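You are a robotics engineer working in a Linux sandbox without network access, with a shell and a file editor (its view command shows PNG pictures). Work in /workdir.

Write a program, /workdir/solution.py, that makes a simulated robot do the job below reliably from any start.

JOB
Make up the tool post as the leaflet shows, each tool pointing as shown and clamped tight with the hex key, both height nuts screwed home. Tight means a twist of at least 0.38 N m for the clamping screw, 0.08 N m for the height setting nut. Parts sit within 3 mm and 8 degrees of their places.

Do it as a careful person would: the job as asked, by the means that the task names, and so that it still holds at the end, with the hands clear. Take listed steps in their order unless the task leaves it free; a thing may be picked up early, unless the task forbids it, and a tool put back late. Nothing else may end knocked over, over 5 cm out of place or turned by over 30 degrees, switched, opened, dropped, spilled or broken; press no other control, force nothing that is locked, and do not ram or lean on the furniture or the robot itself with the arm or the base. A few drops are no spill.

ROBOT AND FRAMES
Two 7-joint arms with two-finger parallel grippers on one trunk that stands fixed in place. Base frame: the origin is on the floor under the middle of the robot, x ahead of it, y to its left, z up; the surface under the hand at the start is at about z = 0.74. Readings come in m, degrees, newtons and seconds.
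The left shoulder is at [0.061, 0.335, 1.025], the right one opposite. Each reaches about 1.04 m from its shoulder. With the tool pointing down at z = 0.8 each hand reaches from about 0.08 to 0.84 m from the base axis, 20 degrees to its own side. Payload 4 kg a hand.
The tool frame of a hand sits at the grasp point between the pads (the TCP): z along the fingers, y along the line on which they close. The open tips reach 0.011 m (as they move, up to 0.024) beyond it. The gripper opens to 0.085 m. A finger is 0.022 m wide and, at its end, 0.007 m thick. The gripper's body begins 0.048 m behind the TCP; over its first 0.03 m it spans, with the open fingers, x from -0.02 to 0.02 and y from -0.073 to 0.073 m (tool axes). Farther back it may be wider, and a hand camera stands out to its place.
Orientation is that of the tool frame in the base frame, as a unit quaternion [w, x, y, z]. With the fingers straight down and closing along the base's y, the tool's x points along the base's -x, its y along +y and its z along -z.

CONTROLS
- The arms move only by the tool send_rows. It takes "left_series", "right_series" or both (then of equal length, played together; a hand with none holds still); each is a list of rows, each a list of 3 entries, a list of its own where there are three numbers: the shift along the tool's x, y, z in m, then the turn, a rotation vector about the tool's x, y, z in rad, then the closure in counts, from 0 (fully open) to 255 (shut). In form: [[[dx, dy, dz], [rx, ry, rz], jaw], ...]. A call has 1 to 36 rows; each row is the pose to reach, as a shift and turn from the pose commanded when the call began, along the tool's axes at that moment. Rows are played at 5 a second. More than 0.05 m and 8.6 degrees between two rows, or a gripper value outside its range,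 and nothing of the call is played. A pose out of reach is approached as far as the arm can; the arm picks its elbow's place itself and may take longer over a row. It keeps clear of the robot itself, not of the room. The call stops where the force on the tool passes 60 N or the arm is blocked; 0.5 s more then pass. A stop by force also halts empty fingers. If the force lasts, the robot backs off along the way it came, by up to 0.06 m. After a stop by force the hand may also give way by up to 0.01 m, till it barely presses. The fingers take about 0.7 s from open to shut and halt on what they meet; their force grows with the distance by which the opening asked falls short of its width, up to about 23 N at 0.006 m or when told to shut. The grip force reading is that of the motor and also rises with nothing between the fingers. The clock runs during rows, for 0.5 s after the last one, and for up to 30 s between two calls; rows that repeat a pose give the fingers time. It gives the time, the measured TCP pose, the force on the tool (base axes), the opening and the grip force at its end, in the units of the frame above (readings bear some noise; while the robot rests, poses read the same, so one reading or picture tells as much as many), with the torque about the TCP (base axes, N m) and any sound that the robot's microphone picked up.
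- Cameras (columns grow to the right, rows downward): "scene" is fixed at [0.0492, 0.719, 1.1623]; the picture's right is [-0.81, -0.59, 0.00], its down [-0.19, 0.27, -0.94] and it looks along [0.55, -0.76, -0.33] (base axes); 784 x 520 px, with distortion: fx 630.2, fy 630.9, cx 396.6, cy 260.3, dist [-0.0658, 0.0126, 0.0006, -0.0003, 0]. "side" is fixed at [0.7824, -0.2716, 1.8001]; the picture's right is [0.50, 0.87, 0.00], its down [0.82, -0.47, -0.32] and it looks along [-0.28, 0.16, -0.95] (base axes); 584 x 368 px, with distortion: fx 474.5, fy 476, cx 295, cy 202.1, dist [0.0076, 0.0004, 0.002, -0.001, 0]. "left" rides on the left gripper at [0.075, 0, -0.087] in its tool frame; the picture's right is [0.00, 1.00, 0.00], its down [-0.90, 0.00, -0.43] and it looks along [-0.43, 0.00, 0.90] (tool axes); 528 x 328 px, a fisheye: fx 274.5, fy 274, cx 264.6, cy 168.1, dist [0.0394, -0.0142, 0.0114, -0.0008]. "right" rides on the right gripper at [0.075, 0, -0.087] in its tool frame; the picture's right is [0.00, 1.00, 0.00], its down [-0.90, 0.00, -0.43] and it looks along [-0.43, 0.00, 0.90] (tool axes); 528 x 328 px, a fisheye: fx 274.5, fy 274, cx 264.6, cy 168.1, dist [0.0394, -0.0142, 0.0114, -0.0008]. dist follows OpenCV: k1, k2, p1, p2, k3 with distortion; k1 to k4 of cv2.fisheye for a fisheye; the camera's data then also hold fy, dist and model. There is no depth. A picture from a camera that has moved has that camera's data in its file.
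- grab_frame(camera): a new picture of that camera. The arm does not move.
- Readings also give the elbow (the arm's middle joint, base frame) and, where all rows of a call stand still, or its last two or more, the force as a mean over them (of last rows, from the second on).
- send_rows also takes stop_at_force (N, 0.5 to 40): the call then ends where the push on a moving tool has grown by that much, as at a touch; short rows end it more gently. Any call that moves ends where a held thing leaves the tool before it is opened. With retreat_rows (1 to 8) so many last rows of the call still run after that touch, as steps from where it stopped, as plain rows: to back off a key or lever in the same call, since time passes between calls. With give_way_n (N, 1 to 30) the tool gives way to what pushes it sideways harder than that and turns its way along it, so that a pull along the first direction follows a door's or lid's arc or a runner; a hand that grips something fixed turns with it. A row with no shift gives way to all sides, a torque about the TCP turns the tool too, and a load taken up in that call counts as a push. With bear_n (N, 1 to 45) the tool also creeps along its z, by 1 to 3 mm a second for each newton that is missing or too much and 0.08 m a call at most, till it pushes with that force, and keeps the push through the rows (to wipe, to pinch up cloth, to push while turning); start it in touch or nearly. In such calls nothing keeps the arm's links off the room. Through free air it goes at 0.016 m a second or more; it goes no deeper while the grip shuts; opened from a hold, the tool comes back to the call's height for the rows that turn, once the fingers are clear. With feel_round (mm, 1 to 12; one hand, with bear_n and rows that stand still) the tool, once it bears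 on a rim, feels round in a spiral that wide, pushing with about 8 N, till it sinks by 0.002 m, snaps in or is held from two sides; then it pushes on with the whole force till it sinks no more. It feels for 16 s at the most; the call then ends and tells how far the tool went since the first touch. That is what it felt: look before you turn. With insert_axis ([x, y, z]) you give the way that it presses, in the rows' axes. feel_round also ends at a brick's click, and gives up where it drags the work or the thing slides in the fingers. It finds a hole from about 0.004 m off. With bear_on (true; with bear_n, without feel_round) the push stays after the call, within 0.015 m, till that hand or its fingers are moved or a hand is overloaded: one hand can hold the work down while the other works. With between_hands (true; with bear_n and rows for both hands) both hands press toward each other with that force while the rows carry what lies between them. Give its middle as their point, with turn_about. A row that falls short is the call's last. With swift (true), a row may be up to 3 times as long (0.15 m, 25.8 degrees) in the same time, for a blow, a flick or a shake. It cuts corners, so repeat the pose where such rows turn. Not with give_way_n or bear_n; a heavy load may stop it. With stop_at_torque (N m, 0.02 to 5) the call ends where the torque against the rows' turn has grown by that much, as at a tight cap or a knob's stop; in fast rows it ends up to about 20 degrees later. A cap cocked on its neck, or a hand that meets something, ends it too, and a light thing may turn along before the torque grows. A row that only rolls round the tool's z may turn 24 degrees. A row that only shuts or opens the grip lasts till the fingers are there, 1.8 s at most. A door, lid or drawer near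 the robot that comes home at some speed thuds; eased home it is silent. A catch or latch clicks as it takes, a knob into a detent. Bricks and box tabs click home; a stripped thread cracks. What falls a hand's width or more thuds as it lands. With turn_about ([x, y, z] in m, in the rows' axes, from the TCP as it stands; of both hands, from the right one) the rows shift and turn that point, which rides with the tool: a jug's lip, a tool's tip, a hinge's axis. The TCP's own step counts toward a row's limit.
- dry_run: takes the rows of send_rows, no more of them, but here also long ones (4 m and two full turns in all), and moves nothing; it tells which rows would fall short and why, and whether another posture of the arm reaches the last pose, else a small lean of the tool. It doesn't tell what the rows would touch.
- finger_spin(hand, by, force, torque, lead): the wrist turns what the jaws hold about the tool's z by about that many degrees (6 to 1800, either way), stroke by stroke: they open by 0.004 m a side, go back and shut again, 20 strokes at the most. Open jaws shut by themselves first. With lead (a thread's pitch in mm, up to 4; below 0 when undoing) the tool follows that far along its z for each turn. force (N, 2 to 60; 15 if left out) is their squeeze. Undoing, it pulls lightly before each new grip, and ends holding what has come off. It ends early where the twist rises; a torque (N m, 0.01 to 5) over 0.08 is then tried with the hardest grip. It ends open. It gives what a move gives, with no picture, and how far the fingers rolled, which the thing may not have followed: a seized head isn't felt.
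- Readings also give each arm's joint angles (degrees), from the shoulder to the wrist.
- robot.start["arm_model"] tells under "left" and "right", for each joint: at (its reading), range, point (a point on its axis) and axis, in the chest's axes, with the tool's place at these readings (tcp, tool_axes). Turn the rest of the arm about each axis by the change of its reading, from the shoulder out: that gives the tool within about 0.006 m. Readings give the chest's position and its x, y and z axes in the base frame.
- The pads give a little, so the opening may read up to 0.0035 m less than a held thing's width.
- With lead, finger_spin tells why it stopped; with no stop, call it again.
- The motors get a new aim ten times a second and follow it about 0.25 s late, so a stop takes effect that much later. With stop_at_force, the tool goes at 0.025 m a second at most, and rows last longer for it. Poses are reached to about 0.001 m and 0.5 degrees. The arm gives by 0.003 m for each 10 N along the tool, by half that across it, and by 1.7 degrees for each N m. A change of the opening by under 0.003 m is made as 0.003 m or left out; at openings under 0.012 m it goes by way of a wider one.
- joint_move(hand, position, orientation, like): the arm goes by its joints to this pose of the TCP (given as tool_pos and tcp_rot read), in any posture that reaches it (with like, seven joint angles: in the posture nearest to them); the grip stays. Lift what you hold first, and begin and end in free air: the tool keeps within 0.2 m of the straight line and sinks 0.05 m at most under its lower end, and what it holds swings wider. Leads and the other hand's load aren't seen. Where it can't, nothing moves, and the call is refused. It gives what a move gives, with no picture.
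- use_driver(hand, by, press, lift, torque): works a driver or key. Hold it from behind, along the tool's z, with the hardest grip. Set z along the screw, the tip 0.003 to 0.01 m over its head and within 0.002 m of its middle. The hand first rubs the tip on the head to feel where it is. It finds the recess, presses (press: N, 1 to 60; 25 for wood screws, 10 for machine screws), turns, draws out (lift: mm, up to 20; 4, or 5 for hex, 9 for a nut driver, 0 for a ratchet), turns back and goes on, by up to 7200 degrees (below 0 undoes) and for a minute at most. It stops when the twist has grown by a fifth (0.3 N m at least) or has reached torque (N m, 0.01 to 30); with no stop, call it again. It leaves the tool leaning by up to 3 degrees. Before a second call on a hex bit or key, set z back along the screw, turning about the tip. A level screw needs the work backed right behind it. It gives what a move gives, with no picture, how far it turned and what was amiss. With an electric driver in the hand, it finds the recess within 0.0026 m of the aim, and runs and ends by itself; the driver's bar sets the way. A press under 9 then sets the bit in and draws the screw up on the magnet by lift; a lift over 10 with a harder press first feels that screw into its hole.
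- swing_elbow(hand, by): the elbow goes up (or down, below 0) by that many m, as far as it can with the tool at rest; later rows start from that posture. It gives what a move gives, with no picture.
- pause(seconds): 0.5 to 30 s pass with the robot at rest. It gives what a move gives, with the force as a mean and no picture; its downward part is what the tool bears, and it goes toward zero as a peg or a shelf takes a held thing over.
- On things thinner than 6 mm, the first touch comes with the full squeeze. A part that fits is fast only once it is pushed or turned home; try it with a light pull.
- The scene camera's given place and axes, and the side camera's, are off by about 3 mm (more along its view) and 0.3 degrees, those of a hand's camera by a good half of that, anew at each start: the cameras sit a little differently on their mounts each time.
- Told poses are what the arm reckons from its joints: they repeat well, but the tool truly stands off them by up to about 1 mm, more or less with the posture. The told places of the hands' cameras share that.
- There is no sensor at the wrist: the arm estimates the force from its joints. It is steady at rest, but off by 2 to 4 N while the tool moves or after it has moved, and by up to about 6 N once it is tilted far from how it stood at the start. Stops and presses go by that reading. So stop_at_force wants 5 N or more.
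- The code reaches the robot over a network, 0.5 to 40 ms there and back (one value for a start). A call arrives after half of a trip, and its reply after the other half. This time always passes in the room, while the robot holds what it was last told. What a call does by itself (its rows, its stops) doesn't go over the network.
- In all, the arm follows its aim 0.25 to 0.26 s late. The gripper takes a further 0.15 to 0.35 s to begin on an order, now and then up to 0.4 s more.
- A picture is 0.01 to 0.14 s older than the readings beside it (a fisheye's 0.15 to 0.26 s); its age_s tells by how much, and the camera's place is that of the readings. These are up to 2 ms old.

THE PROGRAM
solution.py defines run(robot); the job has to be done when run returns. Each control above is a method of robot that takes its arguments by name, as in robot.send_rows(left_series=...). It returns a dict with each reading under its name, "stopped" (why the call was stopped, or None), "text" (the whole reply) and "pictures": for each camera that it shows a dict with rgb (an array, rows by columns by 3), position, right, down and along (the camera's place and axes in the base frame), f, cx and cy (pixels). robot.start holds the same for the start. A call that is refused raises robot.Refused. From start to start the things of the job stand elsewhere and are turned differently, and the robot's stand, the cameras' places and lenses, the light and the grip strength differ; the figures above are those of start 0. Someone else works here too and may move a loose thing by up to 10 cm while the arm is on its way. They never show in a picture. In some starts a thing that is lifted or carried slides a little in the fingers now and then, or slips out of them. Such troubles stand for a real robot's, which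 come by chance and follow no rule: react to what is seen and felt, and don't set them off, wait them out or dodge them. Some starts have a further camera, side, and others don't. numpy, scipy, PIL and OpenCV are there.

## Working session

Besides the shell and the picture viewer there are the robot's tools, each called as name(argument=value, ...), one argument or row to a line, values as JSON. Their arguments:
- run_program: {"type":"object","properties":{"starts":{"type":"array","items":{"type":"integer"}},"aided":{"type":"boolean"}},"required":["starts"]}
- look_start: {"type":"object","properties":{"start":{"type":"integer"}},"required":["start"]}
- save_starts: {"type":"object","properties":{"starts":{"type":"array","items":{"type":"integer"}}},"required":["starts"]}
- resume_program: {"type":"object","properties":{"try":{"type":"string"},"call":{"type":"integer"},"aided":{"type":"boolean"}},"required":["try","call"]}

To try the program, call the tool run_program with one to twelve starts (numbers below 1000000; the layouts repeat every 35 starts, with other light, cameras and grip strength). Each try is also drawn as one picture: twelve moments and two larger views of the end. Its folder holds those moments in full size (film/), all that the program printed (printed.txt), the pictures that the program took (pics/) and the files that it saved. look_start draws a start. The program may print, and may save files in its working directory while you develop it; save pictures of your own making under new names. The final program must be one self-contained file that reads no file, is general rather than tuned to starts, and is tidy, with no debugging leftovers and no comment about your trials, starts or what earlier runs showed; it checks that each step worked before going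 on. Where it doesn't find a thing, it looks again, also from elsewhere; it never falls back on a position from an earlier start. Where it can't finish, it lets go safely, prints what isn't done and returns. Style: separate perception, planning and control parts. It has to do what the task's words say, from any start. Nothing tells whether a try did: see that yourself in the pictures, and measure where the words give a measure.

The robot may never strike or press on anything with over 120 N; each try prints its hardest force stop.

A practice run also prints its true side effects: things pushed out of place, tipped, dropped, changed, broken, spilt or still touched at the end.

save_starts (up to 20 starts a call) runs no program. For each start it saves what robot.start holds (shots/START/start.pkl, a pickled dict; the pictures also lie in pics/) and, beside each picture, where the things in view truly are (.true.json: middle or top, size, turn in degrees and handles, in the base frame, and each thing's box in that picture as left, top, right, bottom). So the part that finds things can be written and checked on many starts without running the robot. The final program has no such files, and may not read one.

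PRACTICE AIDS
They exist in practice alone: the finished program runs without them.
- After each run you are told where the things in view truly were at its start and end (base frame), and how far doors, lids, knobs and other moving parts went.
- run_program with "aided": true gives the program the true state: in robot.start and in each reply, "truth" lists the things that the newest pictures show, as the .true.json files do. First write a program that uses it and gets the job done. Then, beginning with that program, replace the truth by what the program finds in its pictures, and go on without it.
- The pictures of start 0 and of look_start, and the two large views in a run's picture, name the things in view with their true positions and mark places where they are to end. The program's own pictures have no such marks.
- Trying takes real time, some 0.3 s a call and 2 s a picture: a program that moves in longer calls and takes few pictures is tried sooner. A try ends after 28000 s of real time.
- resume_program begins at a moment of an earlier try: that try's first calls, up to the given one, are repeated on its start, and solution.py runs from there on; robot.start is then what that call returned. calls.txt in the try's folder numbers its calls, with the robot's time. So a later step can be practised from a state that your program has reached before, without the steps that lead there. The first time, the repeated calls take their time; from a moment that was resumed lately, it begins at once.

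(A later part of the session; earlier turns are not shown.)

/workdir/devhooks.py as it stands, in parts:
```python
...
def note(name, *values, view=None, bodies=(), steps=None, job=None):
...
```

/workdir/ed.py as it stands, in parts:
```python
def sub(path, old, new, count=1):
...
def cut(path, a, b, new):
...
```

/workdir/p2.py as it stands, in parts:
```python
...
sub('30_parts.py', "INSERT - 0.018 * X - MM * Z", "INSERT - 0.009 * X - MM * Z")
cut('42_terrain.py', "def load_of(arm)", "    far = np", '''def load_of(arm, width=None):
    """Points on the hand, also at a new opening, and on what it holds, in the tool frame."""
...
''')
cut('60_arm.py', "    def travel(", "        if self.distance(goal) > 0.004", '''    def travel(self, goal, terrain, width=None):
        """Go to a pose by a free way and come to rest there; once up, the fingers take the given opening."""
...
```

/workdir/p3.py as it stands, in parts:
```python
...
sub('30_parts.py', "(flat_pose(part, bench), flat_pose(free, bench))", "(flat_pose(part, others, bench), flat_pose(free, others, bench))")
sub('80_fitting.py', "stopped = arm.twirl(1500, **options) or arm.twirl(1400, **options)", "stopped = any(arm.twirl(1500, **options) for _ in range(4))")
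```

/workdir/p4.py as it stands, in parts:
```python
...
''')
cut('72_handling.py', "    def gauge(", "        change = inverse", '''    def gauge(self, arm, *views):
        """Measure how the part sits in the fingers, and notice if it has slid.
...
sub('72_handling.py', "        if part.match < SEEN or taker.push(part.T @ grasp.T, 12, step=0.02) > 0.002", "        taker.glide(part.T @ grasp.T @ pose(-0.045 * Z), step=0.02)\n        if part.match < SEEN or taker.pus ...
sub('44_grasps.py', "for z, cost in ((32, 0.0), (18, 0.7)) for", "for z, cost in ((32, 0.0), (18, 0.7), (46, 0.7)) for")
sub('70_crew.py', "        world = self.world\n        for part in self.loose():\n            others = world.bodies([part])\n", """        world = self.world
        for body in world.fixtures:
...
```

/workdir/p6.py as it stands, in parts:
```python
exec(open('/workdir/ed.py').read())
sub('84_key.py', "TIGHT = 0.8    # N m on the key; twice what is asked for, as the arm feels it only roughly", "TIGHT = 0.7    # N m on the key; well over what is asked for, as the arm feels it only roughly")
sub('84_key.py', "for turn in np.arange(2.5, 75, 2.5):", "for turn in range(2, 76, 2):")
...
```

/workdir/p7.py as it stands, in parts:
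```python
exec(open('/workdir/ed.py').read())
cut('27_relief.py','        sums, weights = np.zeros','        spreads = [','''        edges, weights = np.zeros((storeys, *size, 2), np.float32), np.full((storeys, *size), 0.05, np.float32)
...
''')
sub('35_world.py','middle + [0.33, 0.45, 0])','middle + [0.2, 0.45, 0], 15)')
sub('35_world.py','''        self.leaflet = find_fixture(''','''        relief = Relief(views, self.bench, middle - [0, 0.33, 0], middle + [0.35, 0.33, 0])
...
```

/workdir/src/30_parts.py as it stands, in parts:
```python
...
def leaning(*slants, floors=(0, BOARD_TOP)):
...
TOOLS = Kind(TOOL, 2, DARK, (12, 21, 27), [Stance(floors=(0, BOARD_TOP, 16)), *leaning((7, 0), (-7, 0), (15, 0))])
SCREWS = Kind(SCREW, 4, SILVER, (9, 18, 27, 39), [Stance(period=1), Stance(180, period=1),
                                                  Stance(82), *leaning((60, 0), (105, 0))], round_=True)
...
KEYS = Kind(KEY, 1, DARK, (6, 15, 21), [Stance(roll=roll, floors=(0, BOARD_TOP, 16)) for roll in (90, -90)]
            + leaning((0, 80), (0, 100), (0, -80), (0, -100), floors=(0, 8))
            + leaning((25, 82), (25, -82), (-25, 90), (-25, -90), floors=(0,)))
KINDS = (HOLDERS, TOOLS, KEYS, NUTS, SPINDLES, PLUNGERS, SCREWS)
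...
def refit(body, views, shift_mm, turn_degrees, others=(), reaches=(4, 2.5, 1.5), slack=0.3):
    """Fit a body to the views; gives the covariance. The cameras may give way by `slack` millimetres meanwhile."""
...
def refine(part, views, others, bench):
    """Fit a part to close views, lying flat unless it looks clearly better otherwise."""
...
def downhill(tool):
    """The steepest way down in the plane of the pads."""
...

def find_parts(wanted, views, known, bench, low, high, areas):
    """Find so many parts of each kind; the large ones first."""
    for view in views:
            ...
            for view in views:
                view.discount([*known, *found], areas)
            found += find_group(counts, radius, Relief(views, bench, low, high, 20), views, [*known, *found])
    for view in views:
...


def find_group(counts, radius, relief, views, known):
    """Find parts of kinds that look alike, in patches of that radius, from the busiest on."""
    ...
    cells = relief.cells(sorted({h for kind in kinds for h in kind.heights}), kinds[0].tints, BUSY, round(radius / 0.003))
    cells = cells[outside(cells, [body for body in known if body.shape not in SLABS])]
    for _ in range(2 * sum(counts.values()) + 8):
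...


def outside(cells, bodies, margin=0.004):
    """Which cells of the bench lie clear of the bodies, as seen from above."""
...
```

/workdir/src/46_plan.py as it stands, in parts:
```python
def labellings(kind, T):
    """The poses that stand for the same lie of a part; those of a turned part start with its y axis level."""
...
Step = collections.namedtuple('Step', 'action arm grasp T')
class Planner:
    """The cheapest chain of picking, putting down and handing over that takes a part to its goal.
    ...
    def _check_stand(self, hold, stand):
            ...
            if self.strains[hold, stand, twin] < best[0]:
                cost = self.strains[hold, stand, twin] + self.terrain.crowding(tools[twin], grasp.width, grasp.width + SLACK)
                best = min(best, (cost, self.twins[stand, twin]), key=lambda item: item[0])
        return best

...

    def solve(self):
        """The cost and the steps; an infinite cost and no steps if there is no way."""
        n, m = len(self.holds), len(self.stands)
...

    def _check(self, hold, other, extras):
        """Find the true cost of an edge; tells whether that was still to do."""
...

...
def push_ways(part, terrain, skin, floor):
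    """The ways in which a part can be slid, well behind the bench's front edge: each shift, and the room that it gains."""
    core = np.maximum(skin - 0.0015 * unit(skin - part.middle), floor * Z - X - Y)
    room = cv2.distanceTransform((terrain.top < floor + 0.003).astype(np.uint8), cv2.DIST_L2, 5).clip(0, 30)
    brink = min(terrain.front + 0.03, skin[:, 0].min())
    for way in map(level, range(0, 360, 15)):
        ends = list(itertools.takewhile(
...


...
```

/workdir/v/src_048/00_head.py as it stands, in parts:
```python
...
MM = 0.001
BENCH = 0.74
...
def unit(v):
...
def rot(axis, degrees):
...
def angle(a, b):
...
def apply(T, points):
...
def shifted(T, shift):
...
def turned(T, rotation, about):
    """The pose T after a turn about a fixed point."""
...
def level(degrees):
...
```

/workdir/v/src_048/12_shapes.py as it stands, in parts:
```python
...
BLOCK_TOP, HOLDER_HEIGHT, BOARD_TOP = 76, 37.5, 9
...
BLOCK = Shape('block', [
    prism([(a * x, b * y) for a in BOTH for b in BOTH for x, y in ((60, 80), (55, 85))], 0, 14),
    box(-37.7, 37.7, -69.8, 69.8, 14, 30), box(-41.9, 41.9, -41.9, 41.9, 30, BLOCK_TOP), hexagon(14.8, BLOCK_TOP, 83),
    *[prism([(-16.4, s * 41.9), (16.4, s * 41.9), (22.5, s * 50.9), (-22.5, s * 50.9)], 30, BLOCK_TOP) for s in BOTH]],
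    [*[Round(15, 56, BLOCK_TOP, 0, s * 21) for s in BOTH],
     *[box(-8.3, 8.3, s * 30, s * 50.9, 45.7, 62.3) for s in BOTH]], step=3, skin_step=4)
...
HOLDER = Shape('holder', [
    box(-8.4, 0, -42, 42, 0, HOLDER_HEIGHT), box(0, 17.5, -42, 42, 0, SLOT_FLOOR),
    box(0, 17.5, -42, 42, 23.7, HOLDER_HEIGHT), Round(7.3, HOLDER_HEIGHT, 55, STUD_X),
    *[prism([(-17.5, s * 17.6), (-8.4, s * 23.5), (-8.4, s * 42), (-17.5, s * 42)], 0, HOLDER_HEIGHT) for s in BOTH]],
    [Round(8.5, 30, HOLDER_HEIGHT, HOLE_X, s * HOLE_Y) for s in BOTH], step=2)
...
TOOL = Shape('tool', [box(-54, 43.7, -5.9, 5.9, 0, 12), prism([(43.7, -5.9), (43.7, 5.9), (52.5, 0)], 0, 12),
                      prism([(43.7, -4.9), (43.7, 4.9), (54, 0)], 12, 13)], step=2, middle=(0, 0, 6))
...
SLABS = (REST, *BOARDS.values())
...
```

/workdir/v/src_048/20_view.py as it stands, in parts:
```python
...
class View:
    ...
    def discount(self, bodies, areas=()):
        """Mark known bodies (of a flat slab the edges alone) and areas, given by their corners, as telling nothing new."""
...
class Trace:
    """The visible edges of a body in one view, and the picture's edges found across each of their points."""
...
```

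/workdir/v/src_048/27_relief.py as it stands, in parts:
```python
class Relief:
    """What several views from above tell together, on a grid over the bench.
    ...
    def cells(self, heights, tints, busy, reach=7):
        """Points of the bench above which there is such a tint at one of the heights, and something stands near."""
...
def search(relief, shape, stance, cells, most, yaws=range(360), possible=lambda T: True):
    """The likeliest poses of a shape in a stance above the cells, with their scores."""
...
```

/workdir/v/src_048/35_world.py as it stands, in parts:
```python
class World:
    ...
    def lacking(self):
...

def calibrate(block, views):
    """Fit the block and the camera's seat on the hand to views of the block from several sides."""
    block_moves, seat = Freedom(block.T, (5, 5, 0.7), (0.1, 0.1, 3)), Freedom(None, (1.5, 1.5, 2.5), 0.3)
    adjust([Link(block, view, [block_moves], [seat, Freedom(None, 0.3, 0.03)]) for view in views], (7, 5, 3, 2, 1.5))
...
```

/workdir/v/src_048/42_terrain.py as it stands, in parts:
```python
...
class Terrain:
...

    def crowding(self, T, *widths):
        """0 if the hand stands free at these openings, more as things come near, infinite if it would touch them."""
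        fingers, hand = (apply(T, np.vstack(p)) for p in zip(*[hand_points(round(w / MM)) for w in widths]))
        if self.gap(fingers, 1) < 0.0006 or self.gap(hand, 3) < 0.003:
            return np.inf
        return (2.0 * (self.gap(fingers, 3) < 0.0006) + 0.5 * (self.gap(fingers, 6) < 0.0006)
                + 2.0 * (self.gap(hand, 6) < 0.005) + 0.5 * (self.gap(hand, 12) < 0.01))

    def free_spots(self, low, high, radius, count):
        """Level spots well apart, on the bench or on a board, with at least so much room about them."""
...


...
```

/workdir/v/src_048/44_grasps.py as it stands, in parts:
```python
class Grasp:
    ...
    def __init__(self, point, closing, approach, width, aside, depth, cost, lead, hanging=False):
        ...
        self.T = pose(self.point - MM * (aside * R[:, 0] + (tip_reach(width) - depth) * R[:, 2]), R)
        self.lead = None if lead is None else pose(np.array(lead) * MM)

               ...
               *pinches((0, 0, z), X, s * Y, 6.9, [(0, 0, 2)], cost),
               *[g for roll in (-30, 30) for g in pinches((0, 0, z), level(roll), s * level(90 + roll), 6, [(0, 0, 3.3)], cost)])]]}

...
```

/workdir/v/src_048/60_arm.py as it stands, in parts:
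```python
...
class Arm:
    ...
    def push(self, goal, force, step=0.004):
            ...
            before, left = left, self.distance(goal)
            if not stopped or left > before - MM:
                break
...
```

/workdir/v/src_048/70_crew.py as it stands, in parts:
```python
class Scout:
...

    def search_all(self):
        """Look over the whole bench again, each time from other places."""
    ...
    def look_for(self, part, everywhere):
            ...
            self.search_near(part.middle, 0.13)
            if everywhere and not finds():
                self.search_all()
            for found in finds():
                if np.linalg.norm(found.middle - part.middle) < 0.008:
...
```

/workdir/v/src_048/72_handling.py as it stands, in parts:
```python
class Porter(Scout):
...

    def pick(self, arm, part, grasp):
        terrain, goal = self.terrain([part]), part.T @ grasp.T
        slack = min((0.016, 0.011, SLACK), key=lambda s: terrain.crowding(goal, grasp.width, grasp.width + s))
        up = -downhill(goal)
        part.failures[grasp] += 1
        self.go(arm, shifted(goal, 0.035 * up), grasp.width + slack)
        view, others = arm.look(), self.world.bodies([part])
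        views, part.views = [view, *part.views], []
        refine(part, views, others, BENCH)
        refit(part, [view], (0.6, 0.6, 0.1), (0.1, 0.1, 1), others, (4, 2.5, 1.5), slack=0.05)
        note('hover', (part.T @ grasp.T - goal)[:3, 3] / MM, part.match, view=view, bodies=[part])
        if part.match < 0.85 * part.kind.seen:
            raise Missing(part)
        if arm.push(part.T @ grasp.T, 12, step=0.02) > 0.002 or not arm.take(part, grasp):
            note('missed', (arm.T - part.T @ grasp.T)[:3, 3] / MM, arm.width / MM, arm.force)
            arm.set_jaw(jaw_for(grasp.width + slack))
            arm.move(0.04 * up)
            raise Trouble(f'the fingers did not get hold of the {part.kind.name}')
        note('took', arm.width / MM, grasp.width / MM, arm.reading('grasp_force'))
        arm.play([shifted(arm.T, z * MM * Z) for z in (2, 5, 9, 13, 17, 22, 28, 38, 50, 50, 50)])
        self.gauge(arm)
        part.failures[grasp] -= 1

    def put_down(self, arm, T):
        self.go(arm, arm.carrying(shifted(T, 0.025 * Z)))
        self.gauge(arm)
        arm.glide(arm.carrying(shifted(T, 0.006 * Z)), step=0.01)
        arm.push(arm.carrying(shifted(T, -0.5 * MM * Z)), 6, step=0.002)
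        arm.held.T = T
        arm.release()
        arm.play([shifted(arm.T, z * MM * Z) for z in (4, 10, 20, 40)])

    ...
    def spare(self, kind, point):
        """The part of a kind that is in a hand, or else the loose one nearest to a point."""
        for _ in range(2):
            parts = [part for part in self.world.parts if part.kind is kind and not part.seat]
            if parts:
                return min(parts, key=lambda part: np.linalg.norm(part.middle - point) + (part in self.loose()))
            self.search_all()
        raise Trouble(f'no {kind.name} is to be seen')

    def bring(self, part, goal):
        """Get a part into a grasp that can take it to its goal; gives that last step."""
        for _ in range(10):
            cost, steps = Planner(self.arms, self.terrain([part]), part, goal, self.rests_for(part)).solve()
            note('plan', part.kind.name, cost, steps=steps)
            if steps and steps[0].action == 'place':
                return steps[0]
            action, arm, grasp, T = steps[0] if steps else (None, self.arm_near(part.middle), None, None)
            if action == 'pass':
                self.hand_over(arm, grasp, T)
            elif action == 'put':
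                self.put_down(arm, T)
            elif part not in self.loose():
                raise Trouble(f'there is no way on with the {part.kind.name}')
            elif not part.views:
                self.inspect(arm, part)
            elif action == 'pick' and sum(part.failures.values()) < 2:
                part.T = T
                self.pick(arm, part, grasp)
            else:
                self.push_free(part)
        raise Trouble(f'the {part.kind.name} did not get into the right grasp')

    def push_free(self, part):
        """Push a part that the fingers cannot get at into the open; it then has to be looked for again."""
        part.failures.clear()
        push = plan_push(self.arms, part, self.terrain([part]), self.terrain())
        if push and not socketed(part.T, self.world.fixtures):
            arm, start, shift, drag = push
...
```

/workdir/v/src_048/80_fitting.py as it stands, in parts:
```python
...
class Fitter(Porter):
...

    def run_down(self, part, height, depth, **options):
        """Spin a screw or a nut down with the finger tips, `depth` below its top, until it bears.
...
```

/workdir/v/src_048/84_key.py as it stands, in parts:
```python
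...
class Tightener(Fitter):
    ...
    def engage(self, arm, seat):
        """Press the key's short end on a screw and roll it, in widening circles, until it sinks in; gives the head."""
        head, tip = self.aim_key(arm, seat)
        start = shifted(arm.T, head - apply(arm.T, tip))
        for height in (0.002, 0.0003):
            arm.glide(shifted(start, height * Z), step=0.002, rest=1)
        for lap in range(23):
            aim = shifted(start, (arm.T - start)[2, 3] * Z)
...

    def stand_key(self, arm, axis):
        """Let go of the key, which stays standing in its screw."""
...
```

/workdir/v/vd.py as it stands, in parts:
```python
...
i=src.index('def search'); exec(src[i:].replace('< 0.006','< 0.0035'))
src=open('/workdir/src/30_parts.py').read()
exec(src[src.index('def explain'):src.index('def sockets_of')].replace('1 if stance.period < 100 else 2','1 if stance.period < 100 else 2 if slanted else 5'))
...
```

View /workdir/v/a.png

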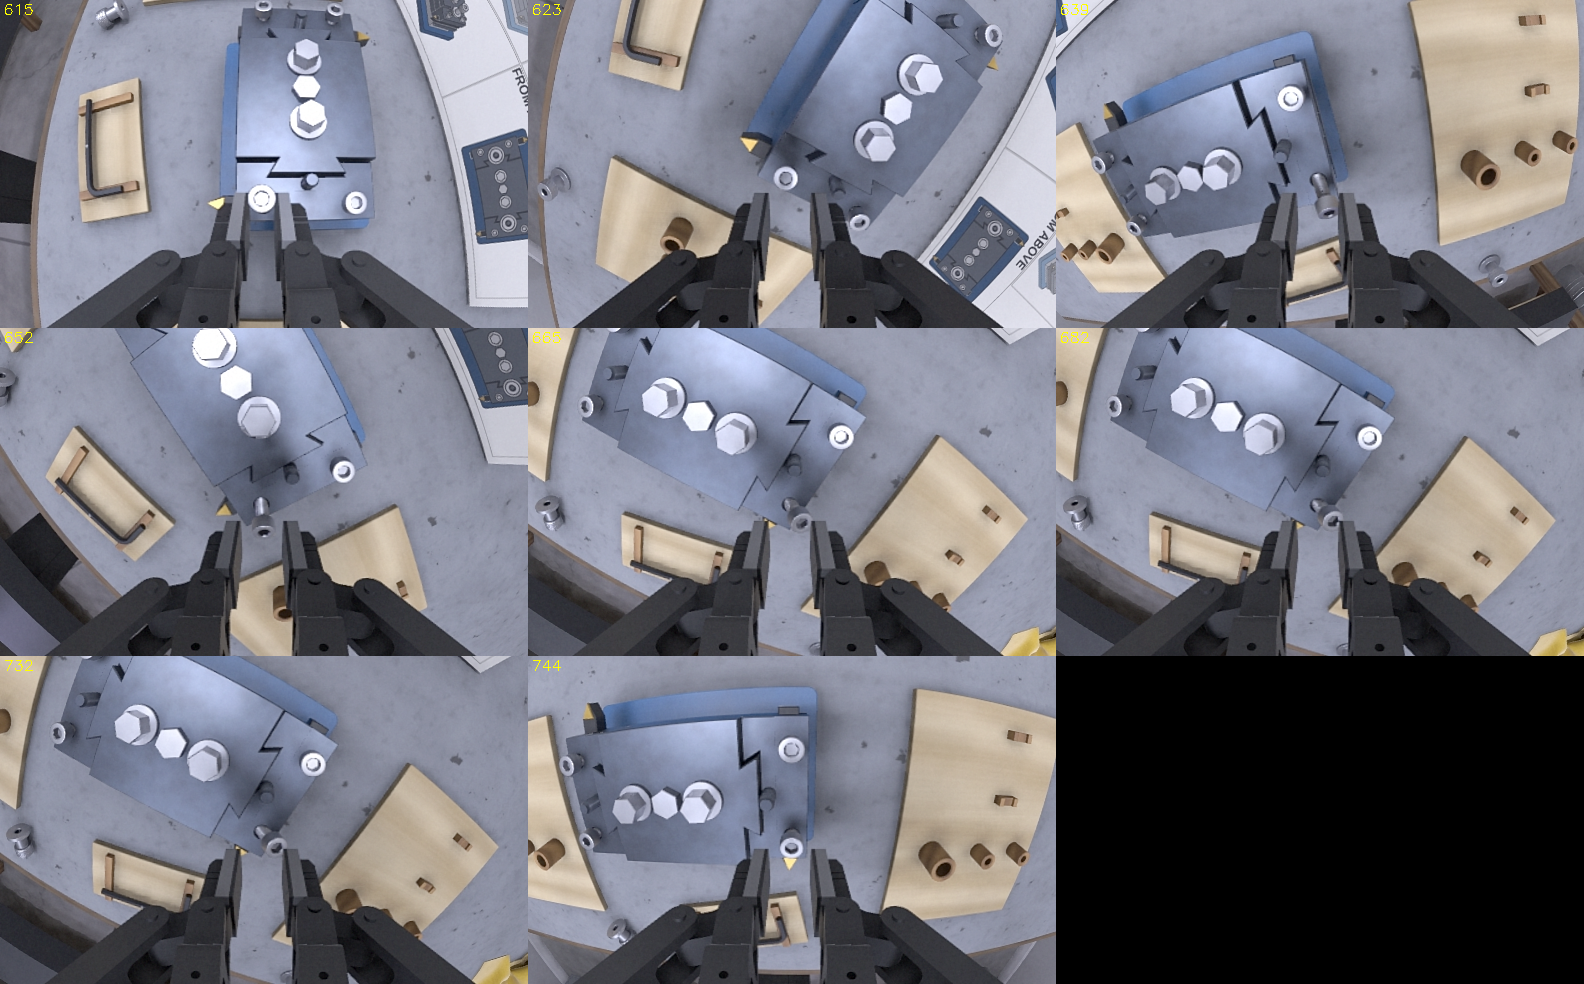

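```bash
cd /workdir; sed -n 1,135p src/20_view.py; cat runs/04[1-8]_start*/log.txt | grep finger_spin | grep -o "'stopped: [^']*'" | sed 's/[0-9.]\+ N m/X/' | sort | uniq -c; grep -A9 " nut \[" runs/048_start*/log.txt | grep -o "'stopped: [^']*'" | sort | uniq -c
```

```text
# ======================================================================================================
# Perception
# ======================================================================================================

class Body:
    """A shape at a pose."""

    def __init__(self, shape, T):
        self.shape, self.T = shape, T

    @property
    def middle(self):
        return apply(self.T, self.shape.middle)

    def depth(self, points):
        return self.shape.depth(apply(inverse(self.T), points))

    def hides(self, points, eye):
        back = inverse(self.T)
        return self.shape.hides(apply(back, points), apply(back, eye))


class View:
    """One picture with its camera. `mount` corrects the told pose of the camera, in the camera's own frame."""

    def __init__(self, picture, mount=np.eye(4), screens=()):
        self.rgb = np.asarray(picture['rgb'])
        self.size = np.array(self.rgb.shape[1::-1])
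        self.told = pose(picture['position'], frame(picture['along'], picture['down']))
        self.T = self.told @ mount
        self.focal = np.array([picture['f'], picture.get('fy', picture['f'])], float)
        self.centre = np.array([picture['cx'], picture['cy']], float)
        self.dist = np.array(picture.get('dist', np.zeros(5)), float)
        self.fisheye = picture.get('model') == 'fisheye'
        self.screens = list(screens)
        self.fresh = np.ones(self.rgb.shape[:2], np.float32)     # 0 where an edge belongs to something known
        self.smooth = cv2.GaussianBlur(self.rgb.astype(np.float32), (0, 0), 0.7)
        grain = np.linalg.norm(np.diff(self.smooth, axis=1), axis=2) / np.sqrt(self.smooth[:, 1:].mean(2) + 20)
        self.faint = max(2.0 * float(np.median(grain)), 0.2)     # the contrast at which an edge counts half

    @property
    def eye(self):
        return self.T[:3, 3]

    def project(self, points):
        c = (np.asarray(points, float) - self.eye) @ self.T[:3, :3]
        k = self.dist
        if self.fisheye:
            r = np.hypot(c[..., 0], c[..., 1]) + 1e-12
            t = np.minimum(np.arctan2(r, c[..., 2]), 1.5)
            t2 = t * t
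            xy = c[..., :2] * (t * (1 + t2 * (k[0] + t2 * (k[1] + t2 * (k[2] + t2 * k[3])))) / r)[..., None]
        else:
            depth = np.maximum(c[..., 2], 1e-3)
            x, y = np.clip(c[..., 0] / depth, -1.3, 1.3), np.clip(c[..., 1] / depth, -1.3, 1.3)
            r2 = x * x + y * y
            g = 1 + r2 * (k[0] + r2 * (k[1] + r2 * k[4]))
            xy = np.stack([x * g + 2 * k[2] * x * y + k[3] * (r2 + 2 * x * x),
                           y * g + k[2] * (r2 + 2 * y * y) + 2 * k[3] * x * y], -1)
        return xy * self.focal + self.centre

    def linearise(self, points):
        """Pixels of the points, and their change with a move of the points (... x 2 x 3)."""
        pixels = self.project(points)
        moved = self.project(np.asarray(points)[..., None, :] + 1e-5 * np.eye(3))
        return pixels, np.swapaxes(moved - pixels[..., None, :], -1, -2) / 1e-5

    def contains(self, pixels, margin=4):
        return ((pixels > margin) & (pixels < self.size - 1 - margin)).all(-1)

    def tint(self):
        """Brightness and warmth of each pixel, as logarithms, with the grey bench at zero."""
        logs = np.log(self.smooth + 5)
        tint = np.dstack([logs.mean(2), logs[..., 0] - logs[..., 2]])
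        upper = tint[:int(0.65 * len(tint)):3, ::3].reshape(-1, 2)
        upper = upper[upper[:, 0] > np.median(upper[:, 0]) - 0.6]
        return tint - np.median(upper[abs(upper[:, 1] - np.percentile(upper[:, 1], 30)) < 0.12], 0).astype(np.float32)

    def warm_spots(self):
        """By how much small spots are warmer than what lies round them."""
        return cv2.dilate(cv2.morphologyEx(self.tint[..., 1], cv2.MORPH_TOPHAT, np.ones((17, 17))), np.ones((2, 2)))

    def sample(self, image, pixels):
        p = np.asarray(pixels, np.float32)
        return cv2.remap(image, p[..., 0], p[..., 1], cv2.INTER_LINEAR, borderMode=cv2.BORDER_REPLICATE)

    def discount(self, bodies, areas=()):
        """Mark known bodies (of a flat slab the edges alone) and areas, given by their corners, as telling nothing new."""
        self.fresh[:] = 1
        rims = [(corners, True) for corners in areas]
        for body in bodies:
            slab = body.shape in SLABS
            if slab:
                corners = apply(body.T, body.shape.solids[0].corners)
                rims += [(corners[face], False) for face in ([0, 2, 6, 4], [1, 3, 7, 5])]
            if body.shape is not REST and self.contains(self.project(body.middle), -150):
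                for solid in body.shape.solids[slab:]:
                    outline = cv2.convexHull(self.project(apply(body.T, solid.corners)).astype(np.float32), returnPoints=False)
                    rims.append((apply(body.T, solid.corners[outline[:, 0]]), True))
        for corners, filled in rims:
            rim = np.linspace(corners, np.roll(corners, -1, 0), 40, axis=1).reshape(-1, 3)
            pixels = [np.round(self.project(rim) * 16).astype(np.int32)]
            cv2.polylines(self.fresh, pixels, True, 0, 4, shift=4)
            if filled:
                cv2.fillPoly(self.fresh, pixels, 0, shift=4)

    def hidden(self, points, others=()):
        """Which points the hand or other things hide."""
        hidden = np.zeros(len(points), bool)
        if len(points):
            rays = unit(points - self.eye)
            for body in [*self.screens, *others]:
                to_body = body.middle - self.eye
                near = ~hidden & (np.linalg.norm(np.cross(rays, to_body), axis=1) < body.shape.radius)
                if near.any():
                    hidden[near] = body.hides(points[near], self.eye)
        return hidden


class Trace:
    """The visible edges of a body in one view, and the picture's edges found across each of their points."""

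    def __init__(self, body, view, reach, others=()):
        points, tangents = body.shape.edges(apply(inverse(body.T), view.eye))
        points, tangents = apply(body.T, points), tangents @ body.T[:3, :3].T
        pixels, slopes = view.linearise(points)
        along = np.einsum('nij,nj->ni', slopes, tangents)
        length = np.linalg.norm(along, axis=1) * body.shape.step
        keep = view.contains(pixels) & (length > 0.2 * body.shape.step * np.linalg.norm(slopes[:, 0], axis=1))
        keep[keep] = ~view.hidden(points[keep], others)
        self.points, self.pixels, self.length = points[keep], pixels[keep], length[keep]
        along = unit(along[keep])
        self.normals = np.c_[-along[:, 1], along[:, 0]]
     61 'stopped: it turns too hard, or the strokes slip, at about X'
     10 'stopped: the grip shut on nothing'
      5 'stopped: the jaws are shut, and hold nothing'
     20 'stopped: the twist at the wrist rose to the torque asked for'
     10 'stopped: the twist at the wrist rose to the torque asked for'
```

```bash
cd /workdir; cat > /tmp/e2.py <<'E'
exec(open('/workdir/ed.py').read())
# --- search on top of the block
sub('20_view.py', '''    def discount(self, bodies, areas=()):
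        """Mark known bodies (of a flat slab the edges alone) and areas, given by their corners, as telling nothing new."""
        self.fresh[:] = 1
        rims = [(corners, True) for corners in areas]
        for body in bodies:
            slab = body.shape in SLABS
''', '''    def discount(self, bodies, areas=(), tops=()):
        """Mark known bodies and areas, given by their corners, as telling nothing new.

        Of flat slabs, and of the shapes whose `tops` are to be searched, only the edges are marked.
        """
        self.fresh[:] = 1
        rims = [(corners, True) for corners in areas]
        for body in bodies:
            if body.shape in tops:
                for pixel in Trace(body, self, 1).pixels.round().astype(int).tolist():
                    cv2.circle(self.fresh, pixel, 3, 0, -1)
                continue
            slab = body.shape in SLABS
''')
sub('30_parts.py', 'def find_parts(wanted, views, known, bench, low, high, areas):\n    """Find so many parts of each kind; the large ones first."""',
    'def find_parts(wanted, views, known, bench, low, high, areas=(), tops=()):\n    """Find so many parts of each kind, the large ones first; they may lie on slabs or on the shapes of `tops`."""')
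sub('30_parts.py', '''                view.discount([*known, *found], areas)
            found += find_group(counts, radius, Relief(views, bench, low, high, 20), views, [*known, *found])''',
'''                view.discount([*known, *found], areas, tops)
            found += find_group(counts, radius, Relief(views, bench, low, high, 20), views, [*known, *found], tops)''')
sub('30_parts.py', 'def find_group(counts, radius, relief, views, known):', 'def find_group(counts, radius, relief, views, known, tops):')
sub('30_parts.py', '''    cells = cells[outside(cells, [body for body in known if body.shape not in SLABS])]''',
'''    cells = cells[outside(cells, [body for body in known if body.shape not in SLABS and not tops])]''')
sub('30_parts.py', '''            + leaning((25, 82), (25, -82), (-25, 90), (-25, -90), floors=(0,)))''',
'''            + leaning((25, 82), (25, -82), (-25, 90), (-25, -90), (72, 0), floors=(0,)) + leaning((86, 0), floors=(8,)))''')
sub('35_world.py', '''

def calibrate''', '''
    def find_parts_on_block(self, wanted, views):
        middle, half = self.block.T[:3, 3], np.array([0.1, 0.14, 0])
        return find_parts(wanted, views, self.bodies(), self.bench + (BLOCK_TOP - BOARD_TOP + 0.4) * MM, middle - half,
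                          middle + half, tops=(BLOCK, HOLDER, TOOL))


def calibrate''')
sub('70_crew.py', '''    def search_all(self):''', '''    def search_block(self):
        """Look for lacking parts on top of the block, from other places each time."""
        self.searches += 1
        world, middle = self.world, self.world.block.T[:3, 3]
        spots = [(middle + 0.075 * level(137 * self.searches + 72 * k) - 0.015 * X)[:2] for k in range(5)]
        found = world.find_parts_on_block(world.lacking(), self.overhead_views(self.arm_near(middle), spots, 0.27))
        world.parts += found
        note('found on block', [(p.kind.name, p.middle / MM, round(p.match, 2)) for p in found])

    def search_all(self):''')
sub('70_crew.py', '''            if everywhere and not finds():
                self.search_all()
''', '''            if not finds() and not part.seat and np.linalg.norm((part.middle - world.block.middle)[:2]) < 0.16:
                self.search_block()
            if everywhere and not finds():
                self.search_all()
''')
sub('72_handling.py', '''        for _ in range(2):
            parts = [part for part in self.world.parts if part.kind is kind and not part.seat]
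            if parts:
                return min(parts, key=lambda part: np.linalg.norm(part.middle - point) + (part in self.loose()))
            self.search_all()
        raise''', '''        for search in (lambda: None, self.search_all, self.search_block):
            search()
            parts = [part for part in self.world.parts if part.kind is kind and not part.seat]
            if parts:
                return min(parts, key=lambda part: np.linalg.norm(part.middle - point) + (part in self.loose()))
        raise''')
# --- grasps
sub('44_grasps.py', '''        self.lead = None if''', '''        self.shallow = depth < 3.5 and lead is None
        self.lead = None if''')
sub('44_grasps.py', '''s * level(90 + roll), 6, [(0, 0, 3.3)], cost)])]]}''',
'''s * level(90 + roll), 6, [(0, 0, 3.3)], cost)])],
           *[grasp for z in (10, 36) for roll in (-30, 0, 30, 150, 180, 210) for grasp in pinches(
               (0, 0, z), level(90 + roll), level(roll), 6 if roll % 180 == 0 else 6.9, [(0, 0, 5)], 1.0)]]}''')
# --- planner
sub('42_terrain.py', '''    def crowding(self, T, *widths):
        """0 if the hand stands free at these openings, more as things come near, infinite if it would touch them."""
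        fingers, hand = (apply(T, np.vstack(p)) for p in zip(*[hand_points(round(w / MM)) for w in widths]))
        if self.gap(fingers, 1) < 0.0006 or self.gap(hand, 3) < 0.003:
            return np.inf
        return (2.0 *''', '''    def crowding(self, T, *widths, graze=np.inf):
        """0 if the hand stands free at these openings, more as things come near, infinite if it would run into them.

        `graze` is the cost of the finger tips coming down on something a little too early.
        """
        fingers, hand = (apply(T, np.vstack(p)) for p in zip(*[hand_points(round(w / MM)) for w in widths]))
        if self.gap(fingers, 1) < -0.001 or self.gap(hand, 3) < 0.003:
            return np.inf
        if self.gap(fingers, 1) < 0.0006:
            return graze
        return (2.0 *''')
sub('42_terrain.py', '''    def free_spots(self''', '''    def covered(self, points):
        """Which of the points lie well under something."""
        return points[:, 2] < self.read(self.top, points) - 0.015

    def way_out(self, points, towards):
        """The level shift towards a spot that draws the points out from under something; none if they lie open."""
        covered = self.covered(points)
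        way = unit((towards - points[covered].mean(0)) * [1, 1, 0]) if covered.any() else 0 * X
        return next((d * way for d in np.arange(0.005, 0.09, 0.005) if not self.covered(points + (d - 0.004) * way).any()), 0 * X)

    def free_spots(self''')
sub('46_plan.py', '''                cost = self.strains[hold, stand, twin] + self.terrain.crowding(tools[twin], grasp.width, grasp.width + SLACK)
''', '''                cost = self.strains[hold, stand, twin] + self.terrain.crowding(
                    tools[twin], grasp.width, grasp.width + SLACK, graze=np.inf if stand else 9.0)
''')
sub('46_plan.py', '''    def solve(self):
        """The cost and the steps; an infinite cost and no steps if there is no way."""''', '''    def solve(self):
        """The cost and the steps; an infinite cost and no steps if there is no way."""''')
sub('46_plan.py', '''    def _check(self, hold, other, extras):''', '''    def any_pick(self):
        """The easiest way to pick the part up, wherever that may lead; None if there is none."""
        picks = [(*self._check_stand(hold, 0), arm, grasp) for hold, (arm, grasp) in enumerate(self.holds)]
        cost, T, arm, grasp = min(picks, key=lambda pick: pick[0] + pick[3].cost + 3 * self.failures[pick[3]])
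        return Step('tumble', arm, grasp, T) if np.isfinite(cost) else None

    def _check(self, hold, other, extras):''')
sub('46_plan.py', '''    core = np.maximum(skin - 0.0015 * unit(skin - part.middle), floor * Z - X - Y)
''', '''    core = np.maximum(skin - 0.0015 * unit(skin - part.middle), floor * Z - X - Y)
    if part.kind in (TOOLS, KEYS) and not terrain.covered(core).all():
        core = core[~terrain.covered(core)]
''')
cut('72_handling.py', '    def pick(self', '    def put_down', '''    def pick(self, arm, part, grasp):
        """Take a last look from just above, and take the part; in a shallow grasp the fingers go on until they touch."""
        terrain, planned = self.terrain([part]), part.T
        goal = planned @ grasp.T
        slack = min((0.016, 0.011, SLACK), key=lambda s: terrain.crowding(goal, grasp.width, grasp.width + s, graze=9 - s))
        up, deeper = -downhill(goal), 0.002 * grasp.shallow
        part.failures[grasp] += 1
        self.go(arm, shifted(goal, 0.035 * up), grasp.width + slack)
        view, others = arm.look(), self.world.bodies([part])
        views, part.views = [view, *part.views], []
        refine(part, views, others, BENCH)
        refit(part, [view], (0.6, 0.6, 0.1), (0.1, 0.1, 1), others, (4, 2.5, 1.5), slack=0.05)
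        part.T = min(labellings(part.kind, part.T), key=lambda T: np.abs(T - planned).sum())
        note('hover', (part.T @ grasp.T - goal)[:3, 3] / MM, part.match, view=view, bodies=[part])
        if part.match < 0.85 * part.kind.seen:
            raise Missing(part)
        left = arm.push(shifted(part.T @ grasp.T, -deeper * up), 7 if deeper else 12, step=0.02)
        if left > 0.0025 + deeper or not arm.take(part, grasp):
            note('missed', (arm.T - part.T @ grasp.T)[:3, 3] / MM, arm.width / MM, arm.force)
            arm.set_jaw(jaw_for(grasp.width + slack))
            arm.move(0.04 * up)
            raise Trouble(f'the fingers did not get hold of the {part.kind.name}')
        note('took', arm.width / MM, grasp.width / MM, arm.reading('grasp_force'), left / MM - deeper / MM)
        out = terrain.way_out(apply(part.T, part.shape.skin), arm.T[:3, 3]) * (part.kind in (TOOLS, KEYS))
        if out.any():
            arm.move(0.002 * Z + out, step=0.005, stop_at_force=15)
        arm.play([shifted(arm.T, z * MM * Z) for z in (2, 5, 9, 13, 17, 22, 28, 38, 50, 50, 50)])
        self.gauge(arm)
        part.failures[grasp] -= 1

''')
cut('72_handling.py', '    def bring(self', '    def push_free', '''    def bring(self, part, goal):
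        """Get a part into a grasp that can take it to its goal; gives that last step.

        A part with no such way is dropped into another lie in the open, or else pushed there.
        """
        for _ in range(10):
            planner = Planner(self.arms, self.terrain([part]), part, goal, self.rests_for(part))
            cost, steps = planner.solve()
            note('plan', part.kind.name, cost, steps=steps)
            step = steps[0] if steps else planner.any_pick()
            if steps and step.action == 'place':
                return step
            if steps and step.action == 'pass':
                self.hand_over(step.arm, step.grasp, step.T)
            elif steps and step.action == 'put':
                self.put_down(step.arm, step.T)
            elif part not in self.loose():
                self.set_down(next(arm for arm in self.arms if arm.held is part))
            elif not part.views:
                self.inspect(step.arm if step else self.arm_near(part.middle), part)
            elif step and sum(part.failures.values()) < 2:
                part.T = step.T
                self.pick(step.arm, part, step.grasp)
            else:
                self.push_free(part)
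        raise Trouble(f'the {part.kind.name} did not get into the right grasp')

''')
sub('46_plan.py', "Step('tumble', arm", "Step('pick', arm")
# --- push
sub('60_arm.py', '''            if not stopped or left > before - MM:''', '''            if not stopped and left < 0.0015 or left > before - MM:''')
# --- engage
cut('84_key.py', '        for lap in range(23):', '    def stand_key', '''        width = arm.width
        for lap in range(23):
            aim = shifted(start, (arm.T - start)[2, 3] * Z)
            radius = (0.6 + 0.4 * (lap // 8)) * MM
            arm.play([shifted(turned(aim, rot(Z, -8 * lap - turn), head), radius * level(60 * k + 25 * lap) * (k < 12))
                      for k, turn in enumerate([*range(1, 13), 10, 8])], bear_n=5)
            sunk = head - apply(arm.T, tip)
            note('lap', lap, sunk / MM, arm.force, arm.width / MM, arm.reading('moment')[2])
            if arm.width > width + 0.0005:
                arm.glide(turned(arm.T, rot(Z, 12), head), turn=2)
                break
            if sunk[2] > 0.002:
                return head
        arm.move(0.02 * Z, step=0.004)
        raise Trouble('the key did not get into the screw')

''')
sub('84_key.py', '''        """Press the key's short end on a screw and roll it, in widening circles, until it sinks in; gives the head."""''',
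'''        """Press the key's short end on a screw and roll it, in widening circles, until it sinks in; gives the head.

        Each lap ends with a little way back, which frees a key that has caught in the mouth of the socket.
        """''')
# --- run_down
cut('80_fitting.py', '    def run_down', None, '''    def stand_up(self, arm, width):
        """A loose screw leans in its hole; two grips a quarter turn apart set it upright."""
        arm.set_jaw(SHUT)
        arm.set_jaw(jaw_for(width))
        arm.glide(turned(arm.T, rot(arm.T[:3, 2], -math.copysign(90, arm.roll)), arm.T[:3, 3]), rest=1)

    def run_down(self, part, height, depth, **options):
        """Spin a screw or a nut down with the finger tips, `depth` below its top, until it bears.

        `height` is how far it has to go, if that is known.
        """
        length = part.shape.corners[:, 2].max()
        for _ in range(4):
            top, stopped = apply(self.place(part.seat), length * Z), None
            arm = self.arm_near(top)
            if height is not None:
                loose = part.kind is SCREWS and height > 0.006
                width = GRASPS[part.kind][0].width + SLACK * (1 + loose)
                grip = self.upright(arm, top + (height - depth) * Z, width, but=[part])
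                there = [a for a in self.arms if angle(a.T[:3, 2], -Z) < 5 and a.distance(grip) < 0.004]
                if there:
                    arm = there[0]
                else:
                    self.go(arm, shifted(grip, 0.02 * Z), width)
                    self.sight(arm.look())
                    top, before = apply(self.place(part.seat), length * Z), top
                    arm.push(shifted(grip, top - before), 8)
                if loose:
                    self.stand_up(arm, width)
                stopped = next(filter(None, (arm.twirl(1500, **options) for _ in range(4))), None)
                arm.move(0.02 * Z)
            height = self.feel_height(arm, top)
            if height < -0.003:
                raise Missing(part)
            if stopped and (height < 0.0015 if 'nothing' not in stopped else height < 0.0008 and part.kind is SCREWS):
                return
        raise Trouble(f'the {part.kind.name} did not run down its thread')
''')
E
python3 /tmp/e2.py; ./f.sh 7; cat f.sh r.sh; python3 t70.py 2>&1 | cut -c1-200 | head -10; rm -f o*_t.jpg; sed -n 135,200p src/20_view.py; cat src/86_shove.py
```

```text
3113 solution.py
#!/bin/bash
# usage: f.sh [tries] -> dev build of the whole job
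cd /workdir; printf 'Job.attempt.__defaults__ = (%s,)\ndef run(robot):\n    job = Job(robot)\n    job.carry_out()\n    verdict(job)\n' "${1:-4}" > v/res.py; ./build.sh dev v/res.py
#!/bin/bash
# usage: r.sh run/cNNNN ['last step'] [tries]
cd /workdir; printf 'Job.attempt.__defaults__ = (%s,)\ndef run(robot):\n    resume(robot, "%s", %s)\n' "${3:-2}" "$1" "$([ -n "$2" ] && echo "'$2'" || echo None)" > v/res.py; ./build.sh dev v/res.py
['right', 'right'] 2
048_start19 [604.94  -7.28 755.87] 0.7518853927870724 72.12569369069242 68.3123796965902 1.1222178200000001
inf 
['right', 'right'] 2
048_start19 [609.84  -8.47 755.9 ] 0.7377686782547842 72.1668309580056 69.14889891302383 1.8683902579999998
inf 
['right', 'right'] 2
048_start20 [482.68 220.58 746.01] 0.739867022062986 89.80533363081916 179.7807936367536 0.6278713869999999
14.245390978203774 pick r g27 tilt0 | pass l g1 tilt50 @[ 0.51 -0.    0.94] | put l g1 tilt0 @[0.64 0.28 0.74] | pick l g5 tilt0 | place l g5 tilt0
left 29 [-42.  -1.   6.] 0.01 inf [-4.4 24.7 -4.3 24.8]
        pixels, slopes = view.linearise(points)
        along = np.einsum('nij,nj->ni', slopes, tangents)
        length = np.linalg.norm(along, axis=1) * body.shape.step
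        keep = view.contains(pixels) & (length > 0.2 * body.shape.step * np.linalg.norm(slopes[:, 0], axis=1))
        keep[keep] = ~view.hidden(points[keep], others)
        self.points, self.pixels, self.length = points[keep], pixels[keep], length[keep]
        along = unit(along[keep])
        self.normals = np.c_[-along[:, 1], along[:, 0]]
        self.slopes = np.einsum('ni,nij->nj', self.normals, slopes[keep])
        self.offsets, self.strengths = np.zeros((2, len(self.points), 3))
        if len(self.points):
            self._search(view, along, reach)

    def _search(self, view, along, reach):
        steps = np.arange(-math.ceil(reach) - 1.5, math.ceil(reach) + 2, 0.5)
        line = self.pixels[:, None] + steps[:, None] * self.normals[:, None]
        before, at, after = (view.sample(view.smooth, line + k * along[:, None]) for k in (-1.2, 0, 1.2))
        profile = (before + at + after) / 3
        across = np.linalg.norm(profile[:, 2:] - profile[:, :-2], axis=2)
        lengthwise = np.linalg.norm(after - before, axis=2)[:, 1:-1] / 2.4
        contrast = (across - lengthwise) / np.sqrt(profile[:, 1:-1].mean(2) + 20)
        a, b, c = across[:, :-2], across[:, 1:-1], across[:, 2:]
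        peaks = np.where((b >= a) & (b > c), contrast[:, 1:-1].clip(0), 0)
        places = steps[2:-2] + 0.25 * (a - c) / np.minimum(a - 2 * b + c, -1e-6)
        best = np.argsort(-peaks, axis=1)[:, :3]
        strength = np.take_along_axis(peaks, best, 1)
        self.offsets = np.take_along_axis(places, best, 1).clip(-50, 50)
        self.strengths = strength ** 2 / (strength ** 2 + view.faint ** 2)

    def pull(self, moved, sigma):
        """For points that have moved so far across their edges: where the picture wants each, and how firmly."""
        share = self.strengths * np.exp(-0.5 * ((self.offsets - moved[:, None]) / sigma) ** 2)
        total = share.sum(1)
        return (share * self.offsets).sum(1) / (total + 1e-9), total / (total + 0.25) * np.minimum(self.length, 3) / 3

    def match(self, sigma=0.7):
        """How well each point sits on an edge of the picture, from 0 to 1."""
        return (self.strengths * np.exp(-0.5 * (self.offsets / sigma) ** 2)).max(1)


class Freedom:
    """Up to six unknowns of a fit: a shift and a turn along the axes of the frame `where`, with their spreads."""

    def __init__(self, where, shift_mm, turn_degrees):
        self.where = where
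        self.spread = np.r_[np.broadcast_to(shift_mm, 3) * MM, np.radians(np.broadcast_to(turn_degrees, 3))] + 1e-7
        self.value = np.zeros(6)

    @property
    def local(self):
        return pose(self.value[:3], spin(self.value[3:]))

    def motion(self, where=None):
        where = self.where if where is None else where
        return where @ self.local @ inverse(where)

    def slopes(self, trace, where):
        arm = trace.points - apply(where, self.value[:3])
        return np.c_[trace.slopes @ where[:3, :3], np.cross(arm, trace.slopes) @ where[:3, :3]]


class Link:
    """A body seen in a view, with the freedoms that move the body and those that move the camera on its mount."""

    def __init__(self, body, view, body_moves=(), camera_moves=(), others=()):
        self.body, self.view, self.others = body, view, others


GIVE = 0.012    # by how much the arm lags behind while it slides the block


class Mover(Tightener):
    """Drawing the block within reach of an upright hand, and putting it back."""

    rest_home = None

    def shove(self, body, face, distance, width, tilt, depth=0.0):
        """Slide a body along the x axis of `face` with two fingers, which bear on it at that pose `depth` above their tips."""
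        way = np.sign(distance)
        bearing = pose(np.array([-11 * way, 0, tip_reach(width / MM)]) * MM - depth * Z)
        touch = face @ pose(rotation=rot(Y, -tilt) @ DOWN) @ inverse(bearing)
        back, terrain = -way * 0.008 * face[:3, 0], self.terrain([body])
        choices = [(arm, shifted(touch @ pose(rotation=rot(Z, turn)), back)) for arm in self.arms for turn in (0, 180)]
        arm, start = min(choices, key=lambda choice: min(terrain.crowding(choice[1], width), 20) + sum(
            choice[0].reach.strain(shifted(choice[1], shift)) for shift in (0.03 * Z, distance * face[:3, 0])))
        self.go(arm, shifted(start, 0.03 * Z), width)
        if arm.push(start, 10, step=0.01) > 0.003:
            arm.move(0.03 * Z)
            raise Trouble(f'something is in the way of the hand by the {body.shape.name}')
        arm.glide(shifted(start, distance * face[:3, 0] - back), step=0.004, rest=5)
        note('shoved', arm.force, (arm.T - start)[:3, 3] / MM, distance / MM)
        moved = (arm.T - start)[:3, 3] @ face[:3, 0] - way * 0.008
        arm.move(2 * back + 0.004 * Z, step=0.005)
        arm.move(0.04 * Z)
        return arm, shifted(body.T, moved * face[:3, 0])

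    def shove_block(self, distance):
        world = self.world
        face = world.block.T @ pose(np.array([41.9, 0, BLOCK_TOP] if distance < 0 else [-41.9, 0, 52]) * MM)
        arm, T = self.shove(world.block, face, distance + math.copysign(GIVE, distance), 0.05, 22, 0.022 * (distance < 0))
        world.move_block(T)
        self.find_block_again(T[:3, 3])

    def shove_rest(self, distance):
        """Slide the key's rest, with the key on it, square to its long sides."""
        world, rest = self.world, self.world.rest
        across = rest.T @ pose(rotation=rot(Z, 90 * np.sign(rest.T[0, 1])))
        arm, T = self.shove(rest, across @ pose([-0.035 * np.sign(distance), 0, 0.003]), distance, 0.05, 0)
        for part in self.loose():
            if overlap(part, rest) > -0.003:
                part.T = T @ inverse(rest.T) @ part.T
        if world.key_home is not None:
            world.key_home = T @ inverse(rest.T) @ world.key_home
        rest.T = T
        refit(rest, self.close_views(arm, rest.middle, 2, 0.22), (4, 4, 0.1), (0, 0, 3), world.bodies([rest]), (9, 6, 3, 1.5))
        note('rest', (rest.T - T)[:3, 3] / MM, rest.match)

    def shortfall(self):
        """By how much the block stands too far off."""
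        for pull in np.arange(0, 0.2, 0.003):
            shift = -pull * self.world.block.T[:3, 0]
            if all(any(self.can_drive(arm, seat, shift) for arm in self.arms) for seat in SCREW_SEATS):
                return pull
        raise Trouble('the block is out of reach')

    def draw_in(self):
        world = self.world
        for _ in range(4):
            if not self.shortfall():
                return
            pull = max(self.shortfall() + 0.008, 0.012)
            zone = [Body(BLOCK, world.block.T @ pose(-d * X)) for d in np.arange(pull + 0.015, -0.03, -0.02)]
            push = self.rest_shift(zone[0])
            if push:
                zone += [Body(REST, shifted(world.rest.T, d * X)) for d in (-push - 0.01, 0.03)]
            for part in self.loose():
                if part.kind is not KEYS and not outside(apply(part.T, part.shape.skin), zone, 0.01).all():
                    self.lay_aside(part, zone)
            if push:
                self.rest_home = world.rest.T if self.rest_home is None else self.rest_home
                self.shove_rest(-push)
            self.shove_block(-pull)
        raise Trouble('the block did not come within reach')

    def rest_shift(self, block):
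        """How far the key's rest has to give way to the block."""
        rest = self.world.rest
        if rest is None:
            return 0.0
        corners = apply(inverse(block.T) @ rest.T, REST.skin)
        reach = corners[abs(corners[:, 1]) < 0.09, 0].max(initial=-1) + 0.06
        room = apply(rest.T, REST.corners)[:, 0].min() - self.world.front + 0.015
        return min(reach + 0.005, room) if reach > 0.008 else 0.0

    def push_back(self):
        world = self.world
        for _ in range(3):
            distance = (inverse(world.block.T) @ world.home)[0, 3]
            if distance < 0.02:
                break
            self.shove_block(distance)
        if self.rest_home is not None and np.linalg.norm((self.rest_home - world.rest.T)[:3, 3]) > 0.02:
            self.shove_rest(np.linalg.norm((self.rest_home - world.rest.T)[:3, 3]))
```

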